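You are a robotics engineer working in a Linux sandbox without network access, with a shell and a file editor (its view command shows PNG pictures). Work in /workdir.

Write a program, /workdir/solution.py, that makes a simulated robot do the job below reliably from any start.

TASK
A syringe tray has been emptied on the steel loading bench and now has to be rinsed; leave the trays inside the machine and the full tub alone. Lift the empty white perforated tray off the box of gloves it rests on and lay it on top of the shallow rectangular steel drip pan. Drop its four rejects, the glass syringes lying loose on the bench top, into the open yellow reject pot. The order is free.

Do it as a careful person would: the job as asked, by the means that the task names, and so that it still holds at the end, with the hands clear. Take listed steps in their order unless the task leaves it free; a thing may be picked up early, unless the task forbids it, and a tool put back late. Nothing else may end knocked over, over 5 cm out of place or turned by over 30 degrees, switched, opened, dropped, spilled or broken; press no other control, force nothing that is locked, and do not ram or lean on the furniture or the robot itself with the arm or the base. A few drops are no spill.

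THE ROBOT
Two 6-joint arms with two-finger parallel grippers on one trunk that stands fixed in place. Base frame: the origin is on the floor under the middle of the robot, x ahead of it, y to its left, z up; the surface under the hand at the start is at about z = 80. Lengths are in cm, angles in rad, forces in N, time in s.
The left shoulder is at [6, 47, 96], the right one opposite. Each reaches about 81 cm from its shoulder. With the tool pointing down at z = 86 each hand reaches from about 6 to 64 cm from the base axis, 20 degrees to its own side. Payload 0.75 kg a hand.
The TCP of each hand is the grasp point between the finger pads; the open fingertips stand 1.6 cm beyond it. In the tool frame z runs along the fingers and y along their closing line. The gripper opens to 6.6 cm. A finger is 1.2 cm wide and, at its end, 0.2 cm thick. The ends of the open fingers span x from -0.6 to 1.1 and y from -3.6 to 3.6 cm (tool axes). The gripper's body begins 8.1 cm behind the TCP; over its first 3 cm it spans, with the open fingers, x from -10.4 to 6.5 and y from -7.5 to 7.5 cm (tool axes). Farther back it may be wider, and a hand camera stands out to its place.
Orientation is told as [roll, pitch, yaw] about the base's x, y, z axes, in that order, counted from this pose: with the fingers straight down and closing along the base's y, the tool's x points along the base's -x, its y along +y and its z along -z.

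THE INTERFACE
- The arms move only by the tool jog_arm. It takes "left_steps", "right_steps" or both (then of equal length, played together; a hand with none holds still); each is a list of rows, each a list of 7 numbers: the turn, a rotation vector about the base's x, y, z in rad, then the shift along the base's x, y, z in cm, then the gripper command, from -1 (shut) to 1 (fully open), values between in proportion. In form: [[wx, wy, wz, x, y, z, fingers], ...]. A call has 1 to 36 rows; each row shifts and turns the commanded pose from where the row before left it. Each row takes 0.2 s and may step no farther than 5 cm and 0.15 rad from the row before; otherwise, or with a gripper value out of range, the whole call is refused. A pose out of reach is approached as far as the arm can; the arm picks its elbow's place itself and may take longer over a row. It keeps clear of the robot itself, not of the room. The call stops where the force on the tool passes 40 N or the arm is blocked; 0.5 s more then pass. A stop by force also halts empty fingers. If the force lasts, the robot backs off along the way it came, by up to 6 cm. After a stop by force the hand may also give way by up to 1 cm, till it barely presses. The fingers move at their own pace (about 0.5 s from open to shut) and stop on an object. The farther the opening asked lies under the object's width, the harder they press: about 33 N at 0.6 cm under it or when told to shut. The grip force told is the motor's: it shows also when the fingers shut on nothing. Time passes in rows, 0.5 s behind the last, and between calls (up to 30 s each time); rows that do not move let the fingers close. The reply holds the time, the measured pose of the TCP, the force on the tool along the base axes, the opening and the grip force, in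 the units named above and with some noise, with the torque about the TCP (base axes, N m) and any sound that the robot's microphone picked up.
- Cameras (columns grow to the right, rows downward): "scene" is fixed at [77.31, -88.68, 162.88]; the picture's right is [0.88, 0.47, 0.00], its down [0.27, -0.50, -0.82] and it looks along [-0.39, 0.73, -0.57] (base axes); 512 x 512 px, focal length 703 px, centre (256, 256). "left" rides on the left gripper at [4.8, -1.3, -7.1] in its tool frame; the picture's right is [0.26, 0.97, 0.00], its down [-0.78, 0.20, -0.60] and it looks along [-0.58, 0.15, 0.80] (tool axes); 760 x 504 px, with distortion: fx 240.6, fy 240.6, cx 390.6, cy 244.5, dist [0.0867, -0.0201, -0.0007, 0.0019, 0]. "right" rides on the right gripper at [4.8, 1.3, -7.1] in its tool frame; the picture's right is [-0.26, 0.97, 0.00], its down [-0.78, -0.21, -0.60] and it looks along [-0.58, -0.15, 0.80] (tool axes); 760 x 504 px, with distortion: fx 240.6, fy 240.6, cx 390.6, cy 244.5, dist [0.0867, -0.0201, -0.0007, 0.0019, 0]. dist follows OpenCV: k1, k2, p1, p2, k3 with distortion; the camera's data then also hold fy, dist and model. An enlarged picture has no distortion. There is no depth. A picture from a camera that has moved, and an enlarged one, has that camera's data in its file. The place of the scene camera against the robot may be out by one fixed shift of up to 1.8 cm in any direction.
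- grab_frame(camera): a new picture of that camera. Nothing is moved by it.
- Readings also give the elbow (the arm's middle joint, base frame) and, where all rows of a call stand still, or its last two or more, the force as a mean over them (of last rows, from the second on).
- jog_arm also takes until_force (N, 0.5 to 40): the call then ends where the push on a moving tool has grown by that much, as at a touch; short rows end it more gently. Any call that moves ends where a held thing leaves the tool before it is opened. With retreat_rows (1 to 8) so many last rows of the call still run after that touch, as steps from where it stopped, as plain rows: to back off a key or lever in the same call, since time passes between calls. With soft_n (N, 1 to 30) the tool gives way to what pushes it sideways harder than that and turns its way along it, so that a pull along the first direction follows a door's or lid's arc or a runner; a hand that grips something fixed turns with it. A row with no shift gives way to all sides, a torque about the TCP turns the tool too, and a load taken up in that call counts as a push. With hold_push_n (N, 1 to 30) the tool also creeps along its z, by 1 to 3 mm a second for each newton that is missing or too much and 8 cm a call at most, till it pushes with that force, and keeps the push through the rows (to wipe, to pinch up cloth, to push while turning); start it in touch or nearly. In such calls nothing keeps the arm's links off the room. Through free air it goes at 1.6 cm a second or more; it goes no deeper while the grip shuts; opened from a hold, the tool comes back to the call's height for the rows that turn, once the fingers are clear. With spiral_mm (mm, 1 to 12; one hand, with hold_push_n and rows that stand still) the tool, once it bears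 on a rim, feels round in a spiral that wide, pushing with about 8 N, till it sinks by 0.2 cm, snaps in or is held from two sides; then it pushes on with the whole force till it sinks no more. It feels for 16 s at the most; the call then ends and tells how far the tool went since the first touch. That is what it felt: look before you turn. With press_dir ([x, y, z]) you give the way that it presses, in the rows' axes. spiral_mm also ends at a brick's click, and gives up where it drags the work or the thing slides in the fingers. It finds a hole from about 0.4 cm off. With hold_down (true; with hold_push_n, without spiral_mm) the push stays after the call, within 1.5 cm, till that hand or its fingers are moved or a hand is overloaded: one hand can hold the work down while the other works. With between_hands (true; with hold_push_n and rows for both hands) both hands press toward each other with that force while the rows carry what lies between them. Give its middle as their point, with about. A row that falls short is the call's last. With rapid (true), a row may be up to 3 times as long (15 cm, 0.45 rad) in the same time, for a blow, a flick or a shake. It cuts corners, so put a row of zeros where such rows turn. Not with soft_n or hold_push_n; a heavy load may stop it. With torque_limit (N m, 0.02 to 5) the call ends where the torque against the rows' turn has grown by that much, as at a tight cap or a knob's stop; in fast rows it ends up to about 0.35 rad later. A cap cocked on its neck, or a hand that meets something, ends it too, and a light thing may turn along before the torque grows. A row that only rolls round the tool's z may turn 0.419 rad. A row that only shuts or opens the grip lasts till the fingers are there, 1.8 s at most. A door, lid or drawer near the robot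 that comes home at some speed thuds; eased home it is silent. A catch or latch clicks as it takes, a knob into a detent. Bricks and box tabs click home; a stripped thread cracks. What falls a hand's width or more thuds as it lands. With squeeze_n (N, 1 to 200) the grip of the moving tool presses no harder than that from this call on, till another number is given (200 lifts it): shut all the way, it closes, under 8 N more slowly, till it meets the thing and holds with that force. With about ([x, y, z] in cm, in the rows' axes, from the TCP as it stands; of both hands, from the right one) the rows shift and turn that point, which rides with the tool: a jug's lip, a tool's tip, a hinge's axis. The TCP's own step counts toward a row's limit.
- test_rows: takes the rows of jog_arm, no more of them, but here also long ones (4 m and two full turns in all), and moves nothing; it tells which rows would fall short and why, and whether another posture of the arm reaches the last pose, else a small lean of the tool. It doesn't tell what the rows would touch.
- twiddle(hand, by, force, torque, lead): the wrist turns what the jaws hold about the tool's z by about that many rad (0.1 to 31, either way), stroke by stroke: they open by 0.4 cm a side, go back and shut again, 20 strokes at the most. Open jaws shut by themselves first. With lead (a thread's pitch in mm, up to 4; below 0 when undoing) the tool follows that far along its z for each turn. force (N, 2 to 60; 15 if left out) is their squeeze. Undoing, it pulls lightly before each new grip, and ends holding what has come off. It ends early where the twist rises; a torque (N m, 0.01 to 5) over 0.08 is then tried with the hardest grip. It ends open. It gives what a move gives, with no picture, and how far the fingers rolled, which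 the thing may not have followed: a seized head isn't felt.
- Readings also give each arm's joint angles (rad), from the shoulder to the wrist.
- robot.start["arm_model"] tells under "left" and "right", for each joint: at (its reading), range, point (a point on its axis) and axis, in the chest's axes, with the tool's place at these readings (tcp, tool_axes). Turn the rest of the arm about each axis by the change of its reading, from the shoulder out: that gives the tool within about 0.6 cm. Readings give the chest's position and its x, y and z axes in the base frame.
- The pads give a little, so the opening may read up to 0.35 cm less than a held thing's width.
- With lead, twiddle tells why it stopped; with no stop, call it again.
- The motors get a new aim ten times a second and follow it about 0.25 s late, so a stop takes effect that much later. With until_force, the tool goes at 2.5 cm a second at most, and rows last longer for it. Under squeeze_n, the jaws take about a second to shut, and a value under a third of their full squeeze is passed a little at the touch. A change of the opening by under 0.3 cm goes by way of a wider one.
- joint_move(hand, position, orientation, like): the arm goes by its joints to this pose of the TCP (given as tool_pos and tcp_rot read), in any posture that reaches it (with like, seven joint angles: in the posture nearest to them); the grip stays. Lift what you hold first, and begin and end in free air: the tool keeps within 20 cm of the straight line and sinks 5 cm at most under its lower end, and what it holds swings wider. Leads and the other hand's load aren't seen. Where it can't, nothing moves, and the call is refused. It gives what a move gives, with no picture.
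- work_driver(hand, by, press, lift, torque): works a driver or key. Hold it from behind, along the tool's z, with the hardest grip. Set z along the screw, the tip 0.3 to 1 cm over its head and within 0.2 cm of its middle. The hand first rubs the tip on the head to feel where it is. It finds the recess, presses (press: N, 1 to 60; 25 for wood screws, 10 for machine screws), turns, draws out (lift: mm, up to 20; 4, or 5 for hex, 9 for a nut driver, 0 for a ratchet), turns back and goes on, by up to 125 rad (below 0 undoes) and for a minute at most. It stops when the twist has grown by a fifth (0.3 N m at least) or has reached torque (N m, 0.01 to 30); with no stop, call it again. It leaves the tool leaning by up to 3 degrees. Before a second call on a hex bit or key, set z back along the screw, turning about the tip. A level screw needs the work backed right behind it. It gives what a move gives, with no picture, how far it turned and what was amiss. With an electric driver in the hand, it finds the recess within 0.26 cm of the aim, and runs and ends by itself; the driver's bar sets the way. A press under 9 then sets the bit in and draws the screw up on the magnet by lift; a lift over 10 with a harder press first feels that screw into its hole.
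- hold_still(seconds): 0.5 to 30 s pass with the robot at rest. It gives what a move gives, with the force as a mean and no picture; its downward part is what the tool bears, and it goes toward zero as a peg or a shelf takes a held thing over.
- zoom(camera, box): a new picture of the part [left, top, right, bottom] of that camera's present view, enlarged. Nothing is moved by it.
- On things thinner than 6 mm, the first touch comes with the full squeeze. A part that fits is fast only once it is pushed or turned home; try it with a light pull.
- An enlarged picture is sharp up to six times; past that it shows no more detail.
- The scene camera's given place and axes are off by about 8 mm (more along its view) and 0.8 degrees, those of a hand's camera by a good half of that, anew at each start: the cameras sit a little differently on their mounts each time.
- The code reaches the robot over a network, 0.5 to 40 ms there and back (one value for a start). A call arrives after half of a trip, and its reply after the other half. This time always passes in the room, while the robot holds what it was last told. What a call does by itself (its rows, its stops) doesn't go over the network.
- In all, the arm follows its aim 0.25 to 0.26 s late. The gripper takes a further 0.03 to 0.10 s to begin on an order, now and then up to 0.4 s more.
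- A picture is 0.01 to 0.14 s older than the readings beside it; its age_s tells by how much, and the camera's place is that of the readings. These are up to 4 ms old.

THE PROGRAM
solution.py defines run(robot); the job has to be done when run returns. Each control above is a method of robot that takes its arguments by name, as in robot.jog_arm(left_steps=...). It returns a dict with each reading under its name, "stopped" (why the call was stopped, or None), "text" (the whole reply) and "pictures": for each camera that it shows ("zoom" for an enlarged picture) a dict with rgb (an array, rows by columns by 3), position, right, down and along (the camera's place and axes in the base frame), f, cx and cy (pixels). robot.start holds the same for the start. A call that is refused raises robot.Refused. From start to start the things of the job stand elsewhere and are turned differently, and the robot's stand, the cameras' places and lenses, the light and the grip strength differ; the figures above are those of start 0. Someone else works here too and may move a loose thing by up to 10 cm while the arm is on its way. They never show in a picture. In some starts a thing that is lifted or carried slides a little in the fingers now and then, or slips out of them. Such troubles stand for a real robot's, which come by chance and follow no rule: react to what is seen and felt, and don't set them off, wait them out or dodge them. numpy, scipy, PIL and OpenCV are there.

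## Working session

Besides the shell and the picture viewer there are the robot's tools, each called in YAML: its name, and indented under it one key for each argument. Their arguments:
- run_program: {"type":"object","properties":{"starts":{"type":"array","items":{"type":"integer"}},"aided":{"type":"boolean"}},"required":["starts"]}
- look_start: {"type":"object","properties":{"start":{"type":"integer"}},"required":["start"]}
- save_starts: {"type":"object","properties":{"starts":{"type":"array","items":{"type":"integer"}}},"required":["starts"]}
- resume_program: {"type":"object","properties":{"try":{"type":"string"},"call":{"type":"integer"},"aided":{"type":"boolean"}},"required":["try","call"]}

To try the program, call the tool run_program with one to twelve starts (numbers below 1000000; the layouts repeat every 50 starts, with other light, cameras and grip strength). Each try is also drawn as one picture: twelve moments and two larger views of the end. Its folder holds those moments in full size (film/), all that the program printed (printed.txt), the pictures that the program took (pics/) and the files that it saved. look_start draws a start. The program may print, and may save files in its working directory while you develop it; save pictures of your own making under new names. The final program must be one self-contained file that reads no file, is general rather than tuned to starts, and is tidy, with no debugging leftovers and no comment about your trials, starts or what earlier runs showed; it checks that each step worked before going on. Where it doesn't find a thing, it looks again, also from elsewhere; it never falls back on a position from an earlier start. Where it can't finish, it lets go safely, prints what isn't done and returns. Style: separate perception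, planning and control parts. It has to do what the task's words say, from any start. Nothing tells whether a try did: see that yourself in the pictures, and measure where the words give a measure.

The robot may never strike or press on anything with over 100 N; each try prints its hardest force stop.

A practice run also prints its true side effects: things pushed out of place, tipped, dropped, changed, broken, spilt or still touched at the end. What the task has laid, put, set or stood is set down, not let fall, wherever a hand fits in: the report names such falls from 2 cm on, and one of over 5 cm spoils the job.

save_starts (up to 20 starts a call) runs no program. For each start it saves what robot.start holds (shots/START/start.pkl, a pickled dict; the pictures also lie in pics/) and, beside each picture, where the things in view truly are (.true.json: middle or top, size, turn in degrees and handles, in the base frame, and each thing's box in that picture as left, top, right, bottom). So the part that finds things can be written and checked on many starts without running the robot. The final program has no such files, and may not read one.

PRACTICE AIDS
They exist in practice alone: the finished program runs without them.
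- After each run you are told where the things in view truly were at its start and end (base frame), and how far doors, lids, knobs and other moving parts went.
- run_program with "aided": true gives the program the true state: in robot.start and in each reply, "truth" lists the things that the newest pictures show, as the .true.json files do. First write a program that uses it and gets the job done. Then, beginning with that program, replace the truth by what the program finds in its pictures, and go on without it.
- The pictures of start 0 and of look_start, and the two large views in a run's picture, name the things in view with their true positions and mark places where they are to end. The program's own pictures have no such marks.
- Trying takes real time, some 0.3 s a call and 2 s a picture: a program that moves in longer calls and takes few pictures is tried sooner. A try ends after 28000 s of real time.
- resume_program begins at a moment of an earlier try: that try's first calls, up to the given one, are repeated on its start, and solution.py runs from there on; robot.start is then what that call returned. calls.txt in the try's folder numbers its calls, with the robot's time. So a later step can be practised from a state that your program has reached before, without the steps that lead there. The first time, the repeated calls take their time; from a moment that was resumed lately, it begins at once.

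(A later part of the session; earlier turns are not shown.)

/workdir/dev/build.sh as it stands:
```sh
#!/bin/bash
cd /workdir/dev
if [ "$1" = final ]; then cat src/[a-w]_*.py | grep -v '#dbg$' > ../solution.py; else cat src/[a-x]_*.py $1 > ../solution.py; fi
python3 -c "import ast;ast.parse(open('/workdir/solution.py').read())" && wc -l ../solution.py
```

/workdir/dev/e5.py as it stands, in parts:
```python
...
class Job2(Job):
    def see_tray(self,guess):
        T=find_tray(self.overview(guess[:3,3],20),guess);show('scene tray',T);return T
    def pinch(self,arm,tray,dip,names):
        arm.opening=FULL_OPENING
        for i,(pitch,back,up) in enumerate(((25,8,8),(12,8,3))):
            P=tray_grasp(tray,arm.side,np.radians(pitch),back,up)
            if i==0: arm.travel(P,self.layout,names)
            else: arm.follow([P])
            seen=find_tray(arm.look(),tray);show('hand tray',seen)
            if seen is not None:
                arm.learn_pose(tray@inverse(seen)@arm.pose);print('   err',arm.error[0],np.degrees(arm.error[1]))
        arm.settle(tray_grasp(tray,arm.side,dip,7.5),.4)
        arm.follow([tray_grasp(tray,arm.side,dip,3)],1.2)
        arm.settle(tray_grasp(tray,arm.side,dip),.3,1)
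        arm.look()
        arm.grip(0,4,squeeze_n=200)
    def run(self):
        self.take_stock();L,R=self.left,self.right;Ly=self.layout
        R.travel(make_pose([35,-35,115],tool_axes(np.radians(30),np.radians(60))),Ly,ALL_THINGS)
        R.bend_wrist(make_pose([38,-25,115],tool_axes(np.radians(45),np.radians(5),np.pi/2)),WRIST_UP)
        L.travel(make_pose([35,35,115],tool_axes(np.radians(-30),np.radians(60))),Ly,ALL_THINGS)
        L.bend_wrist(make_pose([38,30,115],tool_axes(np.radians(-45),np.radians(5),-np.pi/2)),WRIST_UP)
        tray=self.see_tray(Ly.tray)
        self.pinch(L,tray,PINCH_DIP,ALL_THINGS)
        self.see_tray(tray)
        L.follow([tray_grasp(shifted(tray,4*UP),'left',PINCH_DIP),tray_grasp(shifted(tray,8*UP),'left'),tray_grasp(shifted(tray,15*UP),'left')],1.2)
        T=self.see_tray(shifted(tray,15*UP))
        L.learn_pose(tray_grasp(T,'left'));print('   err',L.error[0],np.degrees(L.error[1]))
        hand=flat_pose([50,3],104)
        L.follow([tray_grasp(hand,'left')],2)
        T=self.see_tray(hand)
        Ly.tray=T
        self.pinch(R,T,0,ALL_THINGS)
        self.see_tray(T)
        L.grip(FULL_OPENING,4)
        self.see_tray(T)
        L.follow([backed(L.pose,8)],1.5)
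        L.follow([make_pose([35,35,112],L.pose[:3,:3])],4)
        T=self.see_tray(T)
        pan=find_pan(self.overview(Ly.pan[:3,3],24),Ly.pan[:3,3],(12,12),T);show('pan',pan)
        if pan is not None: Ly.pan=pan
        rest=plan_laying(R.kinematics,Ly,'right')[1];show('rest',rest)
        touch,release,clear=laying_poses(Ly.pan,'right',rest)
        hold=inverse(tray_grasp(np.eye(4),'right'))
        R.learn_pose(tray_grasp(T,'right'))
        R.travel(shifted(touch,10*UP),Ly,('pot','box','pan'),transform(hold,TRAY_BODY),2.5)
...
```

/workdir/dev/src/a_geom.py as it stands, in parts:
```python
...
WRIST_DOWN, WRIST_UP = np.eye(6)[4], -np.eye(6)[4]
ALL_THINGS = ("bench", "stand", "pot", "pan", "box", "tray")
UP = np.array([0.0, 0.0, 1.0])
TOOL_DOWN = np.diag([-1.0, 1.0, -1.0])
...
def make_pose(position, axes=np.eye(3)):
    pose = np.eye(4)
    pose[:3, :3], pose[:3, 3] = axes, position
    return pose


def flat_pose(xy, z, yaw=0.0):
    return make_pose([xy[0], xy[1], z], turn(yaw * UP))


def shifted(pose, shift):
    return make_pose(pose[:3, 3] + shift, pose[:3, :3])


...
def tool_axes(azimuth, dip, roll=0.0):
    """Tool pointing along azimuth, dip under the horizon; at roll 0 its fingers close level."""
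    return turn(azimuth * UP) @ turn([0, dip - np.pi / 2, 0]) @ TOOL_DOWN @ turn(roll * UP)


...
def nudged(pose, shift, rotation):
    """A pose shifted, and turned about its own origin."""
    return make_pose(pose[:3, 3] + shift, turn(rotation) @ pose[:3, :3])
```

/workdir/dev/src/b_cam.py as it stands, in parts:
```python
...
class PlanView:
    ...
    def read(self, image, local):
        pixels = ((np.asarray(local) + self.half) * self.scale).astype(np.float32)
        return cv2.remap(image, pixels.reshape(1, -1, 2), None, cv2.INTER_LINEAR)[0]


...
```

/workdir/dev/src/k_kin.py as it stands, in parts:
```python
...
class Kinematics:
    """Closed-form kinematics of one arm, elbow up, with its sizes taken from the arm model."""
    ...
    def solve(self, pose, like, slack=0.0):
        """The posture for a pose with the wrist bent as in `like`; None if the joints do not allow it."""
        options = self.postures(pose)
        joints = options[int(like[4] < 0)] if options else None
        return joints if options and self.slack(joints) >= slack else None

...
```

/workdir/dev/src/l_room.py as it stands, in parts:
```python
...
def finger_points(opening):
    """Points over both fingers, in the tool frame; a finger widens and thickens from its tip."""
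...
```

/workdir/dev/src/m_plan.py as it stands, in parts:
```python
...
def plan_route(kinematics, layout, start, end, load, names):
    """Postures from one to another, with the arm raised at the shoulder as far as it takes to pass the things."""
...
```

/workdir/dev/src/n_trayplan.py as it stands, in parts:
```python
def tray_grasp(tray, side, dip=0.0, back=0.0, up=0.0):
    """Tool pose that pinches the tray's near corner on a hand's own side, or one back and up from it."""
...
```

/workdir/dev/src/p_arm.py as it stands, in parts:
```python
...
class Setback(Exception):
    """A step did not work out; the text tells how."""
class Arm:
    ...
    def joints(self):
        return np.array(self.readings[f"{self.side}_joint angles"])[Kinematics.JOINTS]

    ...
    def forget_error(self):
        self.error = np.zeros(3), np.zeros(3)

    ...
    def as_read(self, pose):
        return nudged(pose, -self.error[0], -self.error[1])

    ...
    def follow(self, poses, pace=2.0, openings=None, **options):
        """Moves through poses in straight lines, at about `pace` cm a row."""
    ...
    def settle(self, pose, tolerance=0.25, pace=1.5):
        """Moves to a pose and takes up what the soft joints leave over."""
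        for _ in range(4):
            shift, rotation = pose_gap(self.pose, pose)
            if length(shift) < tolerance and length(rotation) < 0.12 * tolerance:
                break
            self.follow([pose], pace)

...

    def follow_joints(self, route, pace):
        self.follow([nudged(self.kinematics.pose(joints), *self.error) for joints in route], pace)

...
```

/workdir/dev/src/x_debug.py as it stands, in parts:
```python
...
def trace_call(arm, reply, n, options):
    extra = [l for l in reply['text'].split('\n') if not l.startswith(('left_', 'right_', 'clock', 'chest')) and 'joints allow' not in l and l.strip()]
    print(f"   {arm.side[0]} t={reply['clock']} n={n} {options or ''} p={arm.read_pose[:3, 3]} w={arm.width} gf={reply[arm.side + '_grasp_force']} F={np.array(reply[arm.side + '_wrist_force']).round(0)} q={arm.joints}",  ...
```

```bash
cd /workdir; cut -c1-220 runs/010_start2/printed.txt | head -32
```

```text
layout [52.86 22.79 88.5 ] [47.31 -5.11 82.8 ] [32.   15.18 91.7 ]
   r t=7.6 n=22  p=[ 35.28 -34.89 115.08] w=6.6 gf=0.1 F=[9. 6. 9.] q=[ 0.31 -0.43  1.77  0.13  1.31 -0.22] 
   r t=10.6 n=0 joint_move p=[ 38.52 -24.99 114.13] w=6.6 gf=0.0 F=[12.  5.  2.] q=[ 0.42 -0.48  2.36 -1.11 -0.4   2.61] 
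   l t=15.0 n=19  p=[ 35.31  34.87 114.99] w=6.58 gf=0.0 F=[12. -3. 11.] q=[ 0.34 -0.43  1.78  0.08  1.29 -0.18] 
   l t=18.1 n=0 joint_move p=[ 38.15  29.98 114.84] w=6.58 gf=0.1 F=[ 3. -4.  6.] q=[ 0.17 -0.55  2.39 -1.35 -0.63  2.81] 
   scene tray (array([52.86, 22.79, 88.5 ]), array([ 0. , -0. ,  0.6]))
   l t=20.7 n=9  p=[39.32 37.7  95.74] w=6.58 gf=0.1 F=[ 4. -2.  7.] q=[-0.2  -0.14  2.56 -1.49 -0.9   2.39] 
   hand tray (array([53.57, 24.25, 90.31]), array([-3.2, -1.1,  3.6]))
   err [ 0.09 -1.1  -0.77] [ 3.25  1.08 -2.91]
   l t=22.6 n=6  p=[39.23 38.73 91.28] w=6.58 gf=0.1 F=[ 6. -0.  8.] q=[-0.29  0.25  2.65 -1.15 -1.3   1.83] 
   hand tray (array([53.63, 24.01, 87.95]), array([ 1.5, -0.3,  2.1]))
   err [-0.31 -1.89 -0.53] [ 1.71  1.29 -4.38]
   l t=24.1 n=4  p=[39.55 39.32 87.84] w=6.58 gf=0.0 F=[-8. -0. 10.] q=[-0.3   0.41  2.64 -1.08 -1.35  1.67] 
   l t=25.0 n=2  p=[39.99 39.17 87.88] w=6.58 gf=0.0 F=[-8. -2. -0.] q=[-0.28  0.41  2.62 -1.07 -1.35  1.68] 
   l t=26.5 n=5  p=[43.07 36.05 88.29] w=6.58 gf=0.1 F=[-11.   1.   8.] q=[-0.12  0.41  2.55 -0.91 -1.29  1.71] 
   l t=28.1 n=5  p=[44.99 33.71 88.06] w=6.58 gf=0.0 F=[-11.   1.   6.] q=[-0.01  0.43  2.48 -0.8  -1.24  1.74] 
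   l t=29.8 n=4 {'squeeze_n': 200} p=[45.16 33.62 88.38] w=2.33 gf=32.9 F=[-6.  2.  4.] q=[-0.01  0.43  2.48 -0.8  -1.24  1.75] 
   scene tray (array([52.97, 22.73, 88.49]), array([0.4, 0. , 0.6]))
   l t=34.0 n=17  p=[ 45.15  33.67 101.26] w=1.66 gf=32.5 F=[ -2.   1. -14.] q=[-0.02  0.04  2.48 -0.89 -1.13  2.07] 
   scene tray (array([ 53.45,  22.87, 100.44]), array([1.9, 2.1, 1. ]))
   err [ 0.09 -1.84 -1.17] [ 2.87  0.53 -4.09]
   l t=37.1 n=12  p=[ 41.91  13.99 105.16] w=1.66 gf=33.0 F=[-11.  11.  -1.] q=[ 0.72  0.07  2.3  -0.07 -0.86  1.63] 
   scene tray (array([ 49.74,   2.91, 105.57]), array([ 0.4, -2.9, -0.3]))
   r t=45.2 n=36  p=[ 42.54 -24.08 115.99] w=6.6 gf=0.1 F=[-8. -7. -5.] q=[ 0.67 -0.37  2.21  1.01 -0.27  0.51] 
   r t=51.9 n=31  p=[ 35.83 -12.52 111.9 ] w=6.6 gf=0.0 F=[ -7. -10.  -5.] q=[ 0.88 -0.26  2.07  2.86 -0.16 -1.31] 
   hand tray (array([ 50.09,   3.16, 107.56]), array([ 1.2, -5.3,  1.4]))
   err [-0.61  0.24 -1.2 ] [-0.76  2.34 -1.7 ]
   r t=53.6 n=5  p=[ 36.62 -11.93 108.96] w=6.6 gf=0.2 F=[0. 2. 8.] q=[ 0.84 -0.17  2.26  3.04  0.38 -1.54] 
   hand tray (array([ 50.52,   1.95, 106.03]), array([ 0.1, -4.3, -4.2]))
   err [-0.37  0.23 -1.38] [-0.69  3.65  2.25]
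   r t=54.5 n=6  p=[ 36.69 -11.97 108.81] w=6.6 gf=0.0 F=[0. 2. 8.] q=[ 0.84 -0.17  2.27  3.05  0.39 -1.55] ['right hand out of reach, approached as far as the arm can: row 1 (row 1: joint 4 at its end (1 is at the shoul
Traceback (most recent call last):
```

View /workdir/runs/010_start2/film.png

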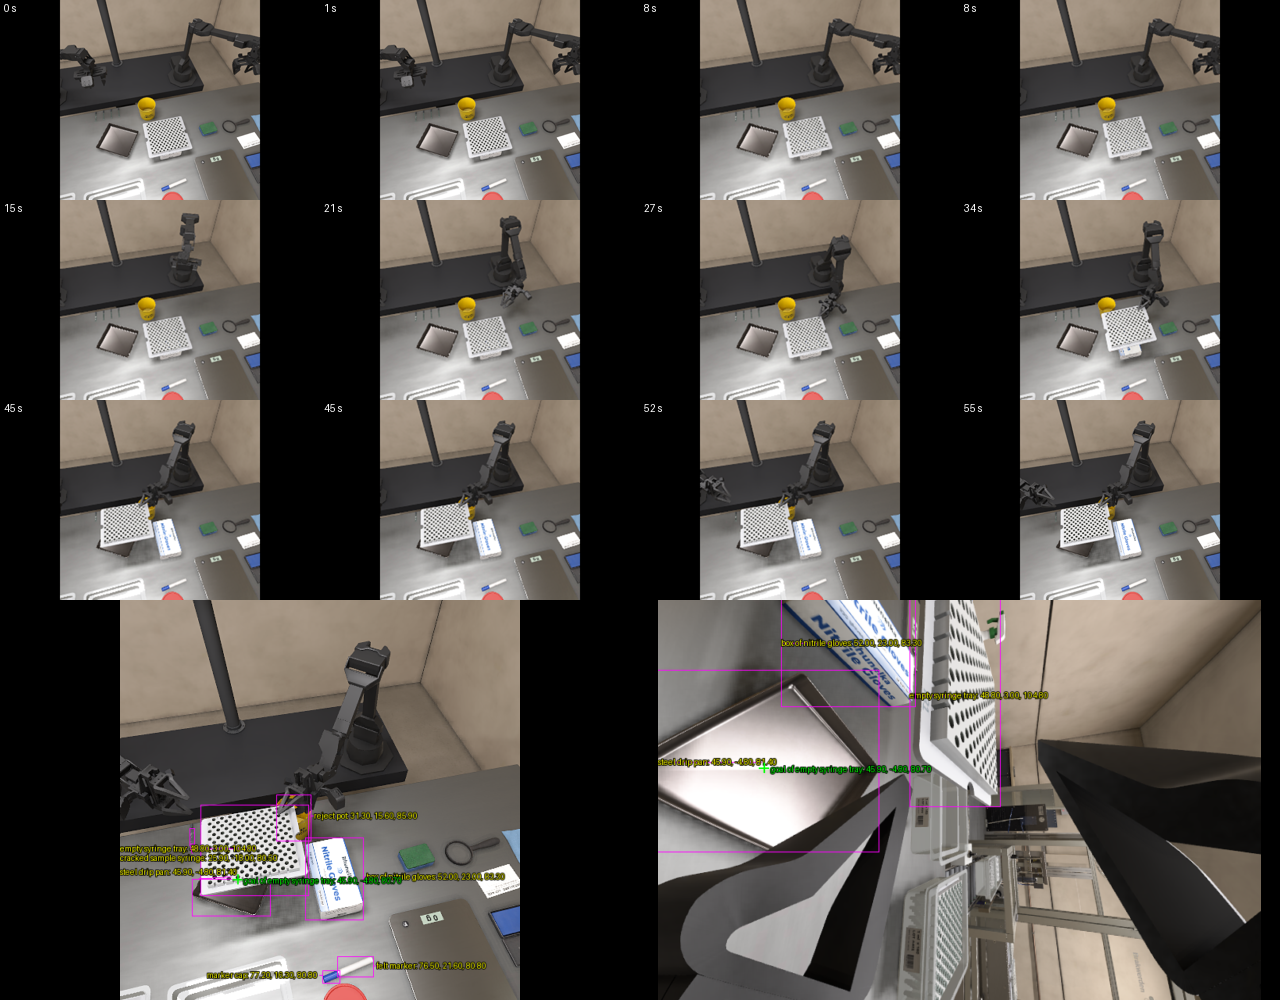

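```bash
cd /workdir/dev; python3 - <<'E'
s=open('e5.py').read()
s=s.replace("""for i,(pitch,back,up) in enumerate(((25,8,8),(12,8,3))):
            P=tray_grasp(tray,arm.side,np.radians(pitch),back,up)""","""for i,(back,up) in enumerate(((8,7),(7.5,3))):
            P=tray_grasp(tray,arm.side,dip,back,up)""")
s=s.replace("make_pose([38,-25,115],tool_axes(np.radians(45),np.radians(5),np.pi/2))","make_pose([36,-24,113],tool_axes(np.radians(40),np.radians(-10),np.pi/2))")
s=s.replace("make_pose([38,30,115],tool_axes(np.radians(-45),np.radians(5),-np.pi/2))","make_pose([38,30,113],tool_axes(np.radians(-35),np.radians(-10),-np.pi/2))")
s=s.replace("        hand=flat_pose([50,3],104)\n","        L.settle(tray_grasp(shifted(tray,15.5*UP),'left'),1)\n        hand=flat_pose([50,3],104)\n")
open('e5.py','w').write(s)
E
./build.sh e5.py
```

```text
1019 ../solution.py
```

run_program:
  starts: [2]

```text
start 2: the program crashed; ended at 7 s after 4 calls; force stops 0; side effects: none; picture: runs/011_start2/film.png
truly, at the start (base frame, cm): empty syringe tray middle [52.0, 23.0, 87.5], turned -90.0 degrees; steel drip pan middle [45.9, -4.8, 81.4], turned 60.0 degrees; sound sample syringe middle [25.9, -3.0, 80.5], turned -90.0 degrees; reject pot middle [31.3, 15.6, 85.9], turned 94.0 degrees; sound sample syringe middle [25.9, -8.0, 80.5], turned -90.0 degrees; sound sample syringe middle [25.9, -13.0, 80.5], turned -90.0 degrees; cracked sample syringe middle [25.9, -18.0, 80.5], turned -90.0 degrees; tip cap middle [22.5, -8.0, 80.4], turned -90.0 degrees; tip cap middle [22.5, -13.0, 80.4], turned -90.0 degrees; tip cap middle [22.5, -3.0, 80.4], turned -90.0 degrees; tip cap middle [22.5, -18.0, 80.4], turned -90.0 degrees; magnifying glass middle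 [51.5, 69.5, 80.9], turned -85.0 degrees; sponge middle [51.0, 50.0, 81.6]; batch card middle [63.0, 72.0, 80.0], turned -86.0 degrees; wiping cloth middle [57.8, 91.8, 80.1]
truly, at the end (base frame, cm): empty syringe tray middle [52.0, 23.0, 87.5], turned -90.0 degrees; steel drip pan middle [45.9, -4.8, 81.4], turned 60.0 degrees; sound sample syringe middle [25.9, -3.0, 80.5], turned -90.0 degrees; reject pot middle [31.3, 15.6, 85.9], turned 94.0 degrees; cracked sample syringe middle [25.9, -18.0, 80.5], turned -90.0 degrees; magnifying glass middle [51.5, 69.5, 80.9], turned -85.0 degrees; sponge middle [51.0, 50.0, 81.6]; batch card middle [63.0, 72.0, 80.0], turned -86.0 degrees; wiping cloth middle [57.8, 91.8, 80.1]
layout [52.86 22.79 88.5 ] [47.31 -5.11 82.8 ] [32.   15.18 91.7 ]
   r t=6.6 n=22  p=[ 35.22 -34.91 115.1 ] w=6.6 gf=0.1 F=[9. 6. 9.] q=[ 0.31 -0.43  1.77  0.13  1.31 -0.22] 
Traceback (most recent call last):
  File "solution.py", line 1019, in run
    Job2(robot).run()
    ~~~~~~~~~~~~~~~^^
  File "solution.py", line 978, in run
    R.bend_wrist(make_pose([36,-24,113],tool_axes(np.radians(40),np.radians(-10),np.pi/2)),WRIST_UP)
    ~~~~~~~~~~~~^^^^^^^^^^^^^^^^^^^^^^^^^^^^^^^^^^^^^^^^^^^^^^^^^^^^^^^^^^^^^^^^^^^^^^^^^^^^^^^^^^^^
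  File "solution.py", line 851, in bend_wrist
    reply = self.robot.joint_move(hand=self.side, position=pose[:3, 3].tolist(), orientation=angles.tolist(), like=goal.tolist())
Refused: it found no way there; nothing moved
```

```bash
cd /workdir/dev; python3 - <<'E'
s=open('src/p_arm.py').read()
i=s.index("    def follow_joints")
s=s[:i]+'''    def travel_to(self, goal, layout, names, load=None, pace=4.0):
        """Moves by the joints to a posture, over the named things."""
        points = finger_points(self.opening) if load is None else np.vstack([finger_points(self.opening), load])
        route = plan_route(self.kinematics, layout, self.joints, goal, points, names) or [goal]
        self.follow([nudged(self.kinematics.pose(joints), *self.error) for joints in route], pace)

    def travel(self, pose, layout, names, load=None, pace=4.0):
        """Moves to a pose over the named things, keeping the way that the wrist is bent."""
        goal = self.kinematics.solve(self.as_read(pose), self.joints, -0.1)
        if goal is None:
            raise Setback(f"the {self.side} arm cannot reach {np.round(pose[:3, 3])}")
        self.travel_to(goal, layout, names, load, pace)

    def park(self, layout, wrist=None):
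        """Moves out to the arm's own side; there the wrist is bent over the other way if that is asked for."""
        self.forget_error()
        bent = WRIST_DOWN if self.joints[4] > 0 else WRIST_UP
        self.travel_to(PARKED + 0.5 * bent, layout, ALL_THINGS)
        if wrist is not None and wrist[4] * self.joints[4] < 0:
            goal, like = PARKED + 0.5 * wrist, np.zeros(7)
            like[Kinematics.JOINTS] = goal
            pose = self.kinematics.pose(goal)
            angles = Rotation.from_matrix(pose[:3, :3] @ TOOL_DOWN).as_euler("xyz")
            self.readings.update(self.robot.joint_move(hand=self.side, position=pose[:3, 3].tolist(),
                                                       orientation=angles.tolist(), like=like.tolist()))
            trace_call(self, self.readings, 0, "joint_move")  #dbg


'''
open('src/p_arm.py','w').write(s)
s=open('src/a_geom.py').read()
s=s.replace("ALL_THINGS =","PARKED = np.array([-0.3, -0.4, 2.2, 0.0, 0.0, 0.0])\nALL_THINGS =")
open('src/a_geom.py','w').write(s)
s=open('e5.py').read()
i=s.index("        R.travel(make_pose([35,-35");j=s.index("        tray=self.see_tray(Ly.tray)")
s=s[:i]+"        R.park(Ly,WRIST_UP);L.park(Ly,WRIST_UP)\n"+s[j:]
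s=s.replace("L.follow([make_pose([35,35,112],L.pose[:3,:3])],4)","L.park(Ly)")
open('e5.py','w').write(s)
E
./build.sh e5.py
```

```text
1024 ../solution.py
```

run_program:
  starts: [2]

```text
start 2: the program ran to its end; ended at 87 s after 60 calls; force stops 0; side effects: none; picture: runs/012_start2/film.png
truly, at the start (base frame, cm): empty syringe tray middle [52.0, 23.0, 87.5], turned -90.0 degrees; steel drip pan middle [45.9, -4.8, 81.4], turned 60.0 degrees; sound sample syringe middle [25.9, -3.0, 80.5], turned -90.0 degrees; reject pot middle [31.3, 15.6, 85.9], turned 94.0 degrees; sound sample syringe middle [25.9, -8.0, 80.5], turned -90.0 degrees; sound sample syringe middle [25.9, -13.0, 80.5], turned -90.0 degrees; cracked sample syringe middle [25.9, -18.0, 80.5], turned -90.0 degrees; tip cap middle [22.5, -8.0, 80.4], turned -90.0 degrees; tip cap middle [22.5, -13.0, 80.4], turned -90.0 degrees; tip cap middle [22.5, -3.0, 80.4], turned -90.0 degrees; tip cap middle [22.5, -18.0, 80.4], turned -90.0 degrees; magnifying glass middle [51.5, 69.5, 80.9], turned -85.0 degrees; sponge middle [51.0, 50.0, 81.6]; batch card middle [63.0, 72.0, 80.0], turned -86.0 degrees; wiping cloth middle [57.8, 91.8, 80.1]
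truly, at the end (base frame, cm): empty syringe tray middle [45.8, -5.4, 83.7], turned -87.0 degrees; steel drip pan middle [45.9, -4.8, 81.4], turned 60.0 degrees; sound sample syringe middle [25.9, -3.0, 80.5], turned -90.0 degrees; reject pot middle [31.3, 15.6, 85.9], turned 94.0 degrees; sound sample syringe middle [25.9, -8.0, 80.5], turned -90.0 degrees; sound sample syringe middle [25.9, -13.0, 80.5], turned -90.0 degrees; cracked sample syringe middle [25.9, -18.0, 80.5], turned -90.0 degrees; tip cap middle [22.5, -18.0, 80.4], turned -90.0 degrees; tip cap middle [22.5, -13.0, 80.4], turned -90.0 degrees; tip cap middle [22.5, -8.0, 80.4], turned -90.0 degrees; tip cap middle [22.5, -3.0, 80.4], turned -90.0 degrees; sponge middle [51.0, 50.0, 81.6]; magnifying glass middle [51.5, 69.5, 80.9], turned -85.0 degrees
truly, parts that move: tare button slides from 0 (shut) to 2 (open) mm: -0 at the start, -0 to -0 on the way, -0 at the end
1. ]))
   l t=57.2 n=4  p=[ 42.23  14.1  105.26] w=6.58 gf=0.1 F=[-2.  3. -1.] q=[ 0.71  0.07  2.3  -0.1  -0.86  1.64] 
   scene tray (array([ 50.77,   2.71, 105.57]), array([ 0.6, -1.2, -0.2]))
   l t=59.5 n=7  p=[ 37.17  19.94 104.7 ] w=6.58 gf=0.1 F=[ 10. -11.  -4.] q=[ 0.65 -0.13  2.57 -0.17 -0.92  1.68] 
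   l t=66.2 n=30  p=[ 46.81  59.82 123.75] w=6.58 gf=0.0 F=[ 2.  1. -9.] q=[-0.34 -0.39  2.19 -0.18 -0.47  0.17] 
   scene tray (array([ 50.85,   2.74, 105.54]), array([ 0.5, -1. , -0.2]))
   pan None
   rest (array([46.83, -5.74, 84.7 ]), array([0., 0., 4.]))
   r t=70.0 n=10  p=[ 36.37 -14.24  97.28] w=0.42 gf=32.7 F=[2. 1. 8.] q=[ 0.75  0.06  2.46 -0.25 -0.76  1.7 ] 
   scene tray (array([47.14, -4.49, 97.39]), array([-7.6,  6.4,  4.5]))
   err [3.5  0.09 1.28] [2.2  0.18 0.05]
   r t=72.4 n=8  p=[ 36.24 -15.01  90.98] w=0.42 gf=32.8 F=[3. 3. 7.] q=[ 0.73  0.27  2.5  -0.21 -0.99  1.63] 
   scene tray (array([47.54, -4.79, 90.57]), array([-8.6,  7.9,  4.5]))
   err [4.05 0.58 1.09] [1.93 0.93 0.26]
   r t=74.1 n=4  p=[ 35.91 -15.5   88.58] w=0.42 gf=33.7 F=[4. 3. 6.] q=[ 0.74  0.37  2.51 -0.18 -1.1   1.58] 
   scene tray (array([47.47, -5.52, 88.29]), array([-8.7,  7. ,  3.5]))
   err [4.14 0.47 1.13] [ 1.85  0.74 -0.05]
   r t=75.5 n=3  p=[ 35.55 -15.52  87.11] w=0.42 gf=32.9 F=[-3. -3.  8.] q=[ 0.74  0.43  2.51 -0.18 -1.16  1.57] 
   scene tray (array([47.06, -5.49, 86.88]), array([-8.5,  6.8,  3.8]))
   aim (array([47.17, -5.29, 86.83]), array([-8.5,  7. ,  4. ]))
   r t=77.8 n=7  p=[ 35.48 -15.32  85.37] w=3.44 gf=0.0 F=[-6. -5. -1.] q=[ 0.75  0.43  2.49 -0.18 -1.05  1.58] 
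   scene tray (array([46.9 , -5.54, 85.41]), array([-3.3,  1.9,  3.5]))
   r t=80.0 n=7  p=[ 35.92 -15.08  84.01] w=5.05 gf=0.1 F=[ -4.  -4. -11.] q=[ 0.75  0.42  2.46 -0.18 -0.9   1.59] 
   scene tray (array([47.  , -5.63, 84.7 ]), array([ 0. , -0. ,  4.1]))
   r t=82.2 n=6  p=[ 36.02 -14.82  83.44] w=6.58 gf=0.0 F=[ -4.  -4. -12.] q=[ 0.76  0.4   2.43 -0.19 -0.78  1.61] 
   scene tray (array([47.  , -5.63, 84.7 ]), array([0. , 0. , 4.1]))
   scene tray (array([47.  , -5.63, 84.7 ]), array([0. , 0. , 4.1]))
   r t=85.4 n=10  p=[ 32.21 -20.09  85.48] w=6.58 gf=0.1 F=[  8.   7. -11.] q=[ 0.71  0.25  2.67 -0.22 -0.88  1.59] 
   scene tray (array([47.  , -5.63, 84.7 ]), array([ 0. , -0. ,  4.1]))
   r t=87.4 n=6  p=[ 31.65 -20.34  99.3 ] w=6.58 gf=0.1 F=[ 2. -1. -8.] q=[ 0.7  -0.35  2.55 -0.94 -0.23  2.38] 
   scene tray (array([47.  , -5.63, 84.7 ]), array([ 0. , -0. ,  4.1]))
```

```bash
cd /workdir; cut -c1-220 runs/012_start2/printed.txt | head -52 | tail -36; ls runs/012_start2/pics | grep png | tr '\n' ' '
```

```text
   scene tray (array([53.02, 22.76, 88.55]), array([ 0.8, -0. ,  0.6]))
   l t=36.4 n=17  p=[ 45.07  33.64 101.18] w=1.65 gf=33.2 F=[ -0.   2. -14.] q=[-0.01  0.03  2.48 -0.89 -1.12  2.08] 
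   scene tray (array([ 53.31,  22.85, 100.27]), array([2. , 2.5, 1.6]))
   err [-0.05 -1.91 -1.18] [ 2.87  0.37 -3.61]
   l t=38.0 n=4  p=[ 44.78  33.56 104.23] w=1.65 gf=33.1 F=[ -1.  -1. -14.] q=[-0.02 -0.03  2.46 -0.91 -1.13  2.15] 
   l t=40.8 n=11  p=[ 42.1   14.29 105.12] w=1.65 gf=33.3 F=[-10.  11.  -0.] q=[ 0.7   0.07  2.31 -0.11 -0.86  1.65] 
   scene tray (array([ 50.35,   2.6 , 105.18]), array([ 1.8, -1.8, -1.1]))
   r t=47.1 n=27  p=[ 36.56 -12.24 110.92] w=6.6 gf=0.1 F=[ 1. -0.  6.] q=[ 0.88 -0.15  2.31  0.13 -0.63  1.46] 
   hand tray (array([ 49.26,   2.97, 103.66]), array([-1.3, -1.3, -0.1]))
   err [ 0.77 -0.51  0.59] [ 3.06 -0.48 -0.99]
   r t=48.7 n=4  p=[ 36.19 -11.37 105.79] w=6.6 gf=0.2 F=[1. 1. 7.] q=[ 0.89 -0.04  2.36  0.06 -0.75  1.49] 
   hand tray (array([ 48.08,   2.59, 105.13]), array([ 1.8, -1.8, -1.1]))
   err [ 3.04 -0.5   0.65] [ 3.03 -0.44 -1.03]
   r t=50.4 n=4  p=[ 34.16 -11.36 102.9 ] w=6.6 gf=0.1 F=[4. 1. 8.] q=[ 0.94  0.01  2.44  0.12 -0.87  1.46] 
   r t=51.9 n=5  p=[ 36.67  -8.07 102.2 ] w=6.6 gf=0.1 F=[-9. -9.  2.] q=[ 0.94  0.13  2.29  0.12 -0.84  1.46] 
   r t=53.4 n=5  p=[ 39.18  -5.94 102.93] w=6.6 gf=0.1 F=[-9. -9.  3.] q=[ 0.92  0.19  2.16  0.1  -0.78  1.47] 
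   r t=55.2 n=4 {'squeeze_n': 200} p=[ 39.22  -5.9  102.9 ] w=1.84 gf=33.3 F=[-7. -8.  4.] q=[ 0.92  0.2   2.16  0.09 -0.79  1.47] 
   scene tray (array([ 50.5 ,   2.42, 105.33]), array([ 1.8, -1.8, -1. ]))
   l t=57.2 n=4  p=[ 42.23  14.1  105.26] w=6.58 gf=0.1 F=[-2.  3. -1.] q=[ 0.71  0.07  2.3  -0.1  -0.86  1.64] 
   scene tray (array([ 50.77,   2.71, 105.57]), array([ 0.6, -1.2, -0.2]))
   l t=59.5 n=7  p=[ 37.17  19.94 104.7 ] w=6.58 gf=0.1 F=[ 10. -11.  -4.] q=[ 0.65 -0.13  2.57 -0.17 -0.92  1.68] 
   l t=66.2 n=30  p=[ 46.81  59.82 123.75] w=6.58 gf=0.0 F=[ 2.  1. -9.] q=[-0.34 -0.39  2.19 -0.18 -0.47  0.17] 
   scene tray (array([ 50.85,   2.74, 105.54]), array([ 0.5, -1. , -0.2]))
   pan None
   rest (array([46.83, -5.74, 84.7 ]), array([0., 0., 4.]))
   r t=70.0 n=10  p=[ 36.37 -14.24  97.28] w=0.42 gf=32.7 F=[2. 1. 8.] q=[ 0.75  0.06  2.46 -0.25 -0.76  1.7 ] 
   scene tray (array([47.14, -4.49, 97.39]), array([-7.6,  6.4,  4.5]))
   err [3.5  0.09 1.28] [2.2  0.18 0.05]
   r t=72.4 n=8  p=[ 36.24 -15.01  90.98] w=0.42 gf=32.8 F=[3. 3. 7.] q=[ 0.73  0.27  2.5  -0.21 -0.99  1.63] 
   scene tray (array([47.54, -4.79, 90.57]), array([-8.6,  7.9,  4.5]))
   err [4.05 0.58 1.09] [1.93 0.93 0.26]
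   r t=74.1 n=4  p=[ 35.91 -15.5   88.58] w=0.42 gf=33.7 F=[4. 3. 6.] q=[ 0.74  0.37  2.51 -0.18 -1.1   1.58] 
   scene tray (array([47.47, -5.52, 88.29]), array([-8.7,  7. ,  3.5]))
   err [4.14 0.47 1.13] [ 1.85  0.74 -0.05]
   r t=75.5 n=3  p=[ 35.55 -15.52  87.11] w=0.42 gf=32.9 F=[-3. -3.  8.] q=[ 0.74  0.43  2.51 -0.18 -1.16  1.57] 
   scene tray (array([47.06, -5.49, 86.88]), array([-8.5,  6.8,  3.8]))
000_left.png 000_right.png 000_scene.png 001_zoom.png 002_scene.png 009_zoom.png 012_left.png 014_left.png 019_left.png 021_zoom.png 024_zoom.png 027_zoom.png 030_right.png 032_right.png 037_right.png 039_zoom.png 041_zoom.png 046_zoom.png 047_zoom.png 049_zoom.png 052_zoom.png 054_zoom.png 056_zoom.png 059_zoom.png 060_right.png 062_zoom.png 063_right.png 065_zoom.png 066_right.png 067_zoom.png 070_zoom.png 072_zoom.png 
```

View /workdir/runs/012_start2/film.png

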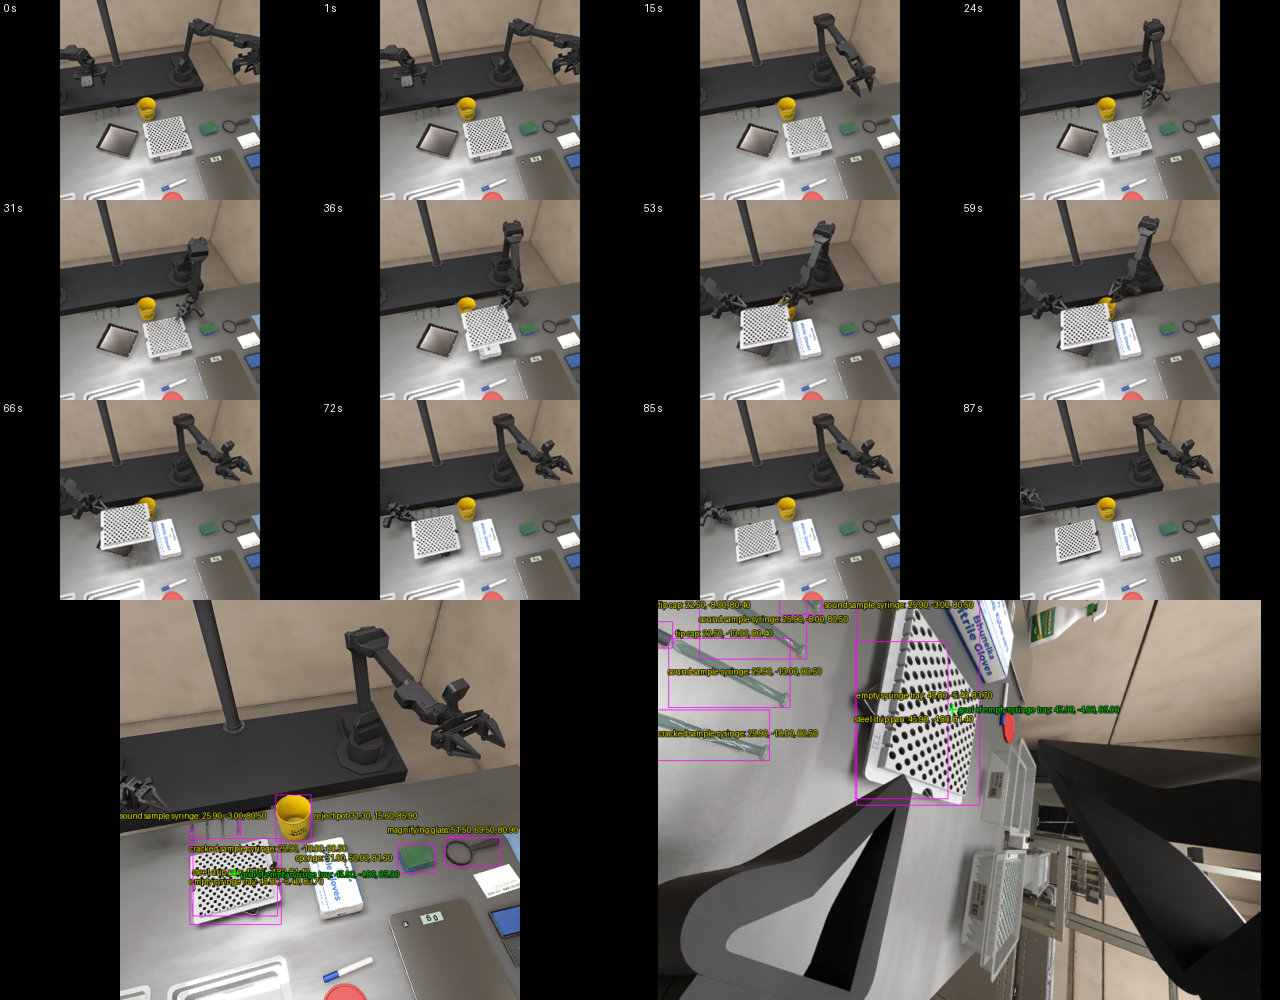

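```bash
cd /workdir/dev; ls -la . src; wc -l src/*.py e5.py; cat build.sh
```

```text
.:
total 14240
drwxr-xr-x 4 agent agent     4096 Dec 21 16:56 .
drwxr-xr-x 7 agent agent     4096 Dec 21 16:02 ..
-rw-r--r-- 1 agent agent 10020818 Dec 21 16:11 D.pkl
-rwxr-xr-x 1 agent agent      252 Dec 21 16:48 build.sh
drwxr-xr-x 2 agent agent     4096 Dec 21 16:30 cache
-rw-r--r-- 1 agent agent     1419 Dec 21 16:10 cam.py
-rw-r--r-- 1 agent agent     1191 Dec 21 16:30 common.py
-rw-r--r-- 1 agent agent      977 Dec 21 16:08 e1.py
-rw-r--r-- 1 agent agent     1652 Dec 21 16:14 e2.py
-rw-r--r-- 1 agent agent     2135 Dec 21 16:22 e3.py
-rw-r--r-- 1 agent agent     3416 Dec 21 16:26 e4.py
-rw-r--r-- 1 agent agent     3087 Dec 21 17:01 e5.py
-rw-r--r-- 1 agent agent     1474 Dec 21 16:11 lat.py
-rw-r--r-- 1 agent agent     2832 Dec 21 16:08 lib0.py
-rw-r--r-- 1 agent agent  2190698 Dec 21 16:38 m.png
-rw-r--r-- 1 agent agent  2253454 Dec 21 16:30 m2.png
-rw-r--r-- 1 agent agent      738 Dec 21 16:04 mont.py
-rw-r--r-- 1 agent agent     3033 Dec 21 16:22 old_x_arm.py
drwxr-xr-x 2 agent agent     4096 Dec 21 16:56 src
-rw-r--r-- 1 agent agent     1100 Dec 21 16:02 summ.py
-rw-r--r-- 1 agent agent     1850 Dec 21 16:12 t1.py
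-rw-r--r-- 1 agent agent      888 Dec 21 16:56 t10.py
-rw-r--r-- 1 agent agent     1641 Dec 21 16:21 t2.py
-rw-r--r-- 1 agent agent     1858 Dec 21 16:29 t3.py
-rw-r--r-- 1 agent agent      622 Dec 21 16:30 t4.py
-rw-r--r-- 1 agent agent     1081 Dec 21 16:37 t5.py
-rw-r--r-- 1 agent agent     1591 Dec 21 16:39 t6.py
-rw-r--r-- 1 agent agent     1747 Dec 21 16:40 t7.py
-rw-r--r-- 1 agent agent      644 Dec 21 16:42 t8.py
-rw-r--r-- 1 agent agent      440 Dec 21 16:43 t9.py

src:
total 76
drwxr-xr-x 2 agent agent 4096 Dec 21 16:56 .
drwxr-xr-x 4 agent agent 4096 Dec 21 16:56 ..
-rw-r--r-- 1 agent agent 3086 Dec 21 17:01 a_geom.py
-rw-r--r-- 1 agent agent 4021 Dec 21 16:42 b_cam.py
-rw-r--r-- 1 agent agent 5194 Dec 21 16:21 c_tray.py
-rw-r--r-- 1 agent agent 3820 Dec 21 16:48 d_syringe.py
-rw-r--r-- 1 agent agent 2282 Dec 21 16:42 e_pot.py
-rw-r--r-- 1 agent agent 3915 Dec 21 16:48 f_pan.py
-rw-r--r-- 1 agent agent 3669 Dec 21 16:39 k_kin.py
-rw-r--r-- 1 agent agent 3172 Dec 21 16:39 l_room.py
-rw-r--r-- 1 agent agent 4583 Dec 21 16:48 m_plan.py
-rw-r--r-- 1 agent agent 2965 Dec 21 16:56 n_trayplan.py
-rw-r--r-- 1 agent agent 5162 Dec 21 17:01 p_arm.py
-rw-r--r-- 1 agent agent 4397 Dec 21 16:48 r_job.py
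-rw-r--r-- 1 agent agent  490 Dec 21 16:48 x_debug.py
  107 src/a_geom.py
   86 src/b_cam.py
  107 src/c_tray.py
   71 src/d_syringe.py
   48 src/e_pot.py
   74 src/f_pan.py
   70 src/k_kin.py
   63 src/l_room.py
   83 src/m_plan.py
   46 src/n_trayplan.py
  108 src/p_arm.py
   92 src/r_job.py
    6 src/x_debug.py
   63 e5.py
 1024 total
#!/bin/bash
cd /workdir/dev
if [ "$1" = final ]; then cat src/[a-w]_*.py | grep -v '#dbg$' > ../solution.py; else cat src/[a-x]_*.py $1 > ../solution.py; fi
python3 -c "import ast;ast.parse(open('/workdir/solution.py').read())" && wc -l ../solution.py
```

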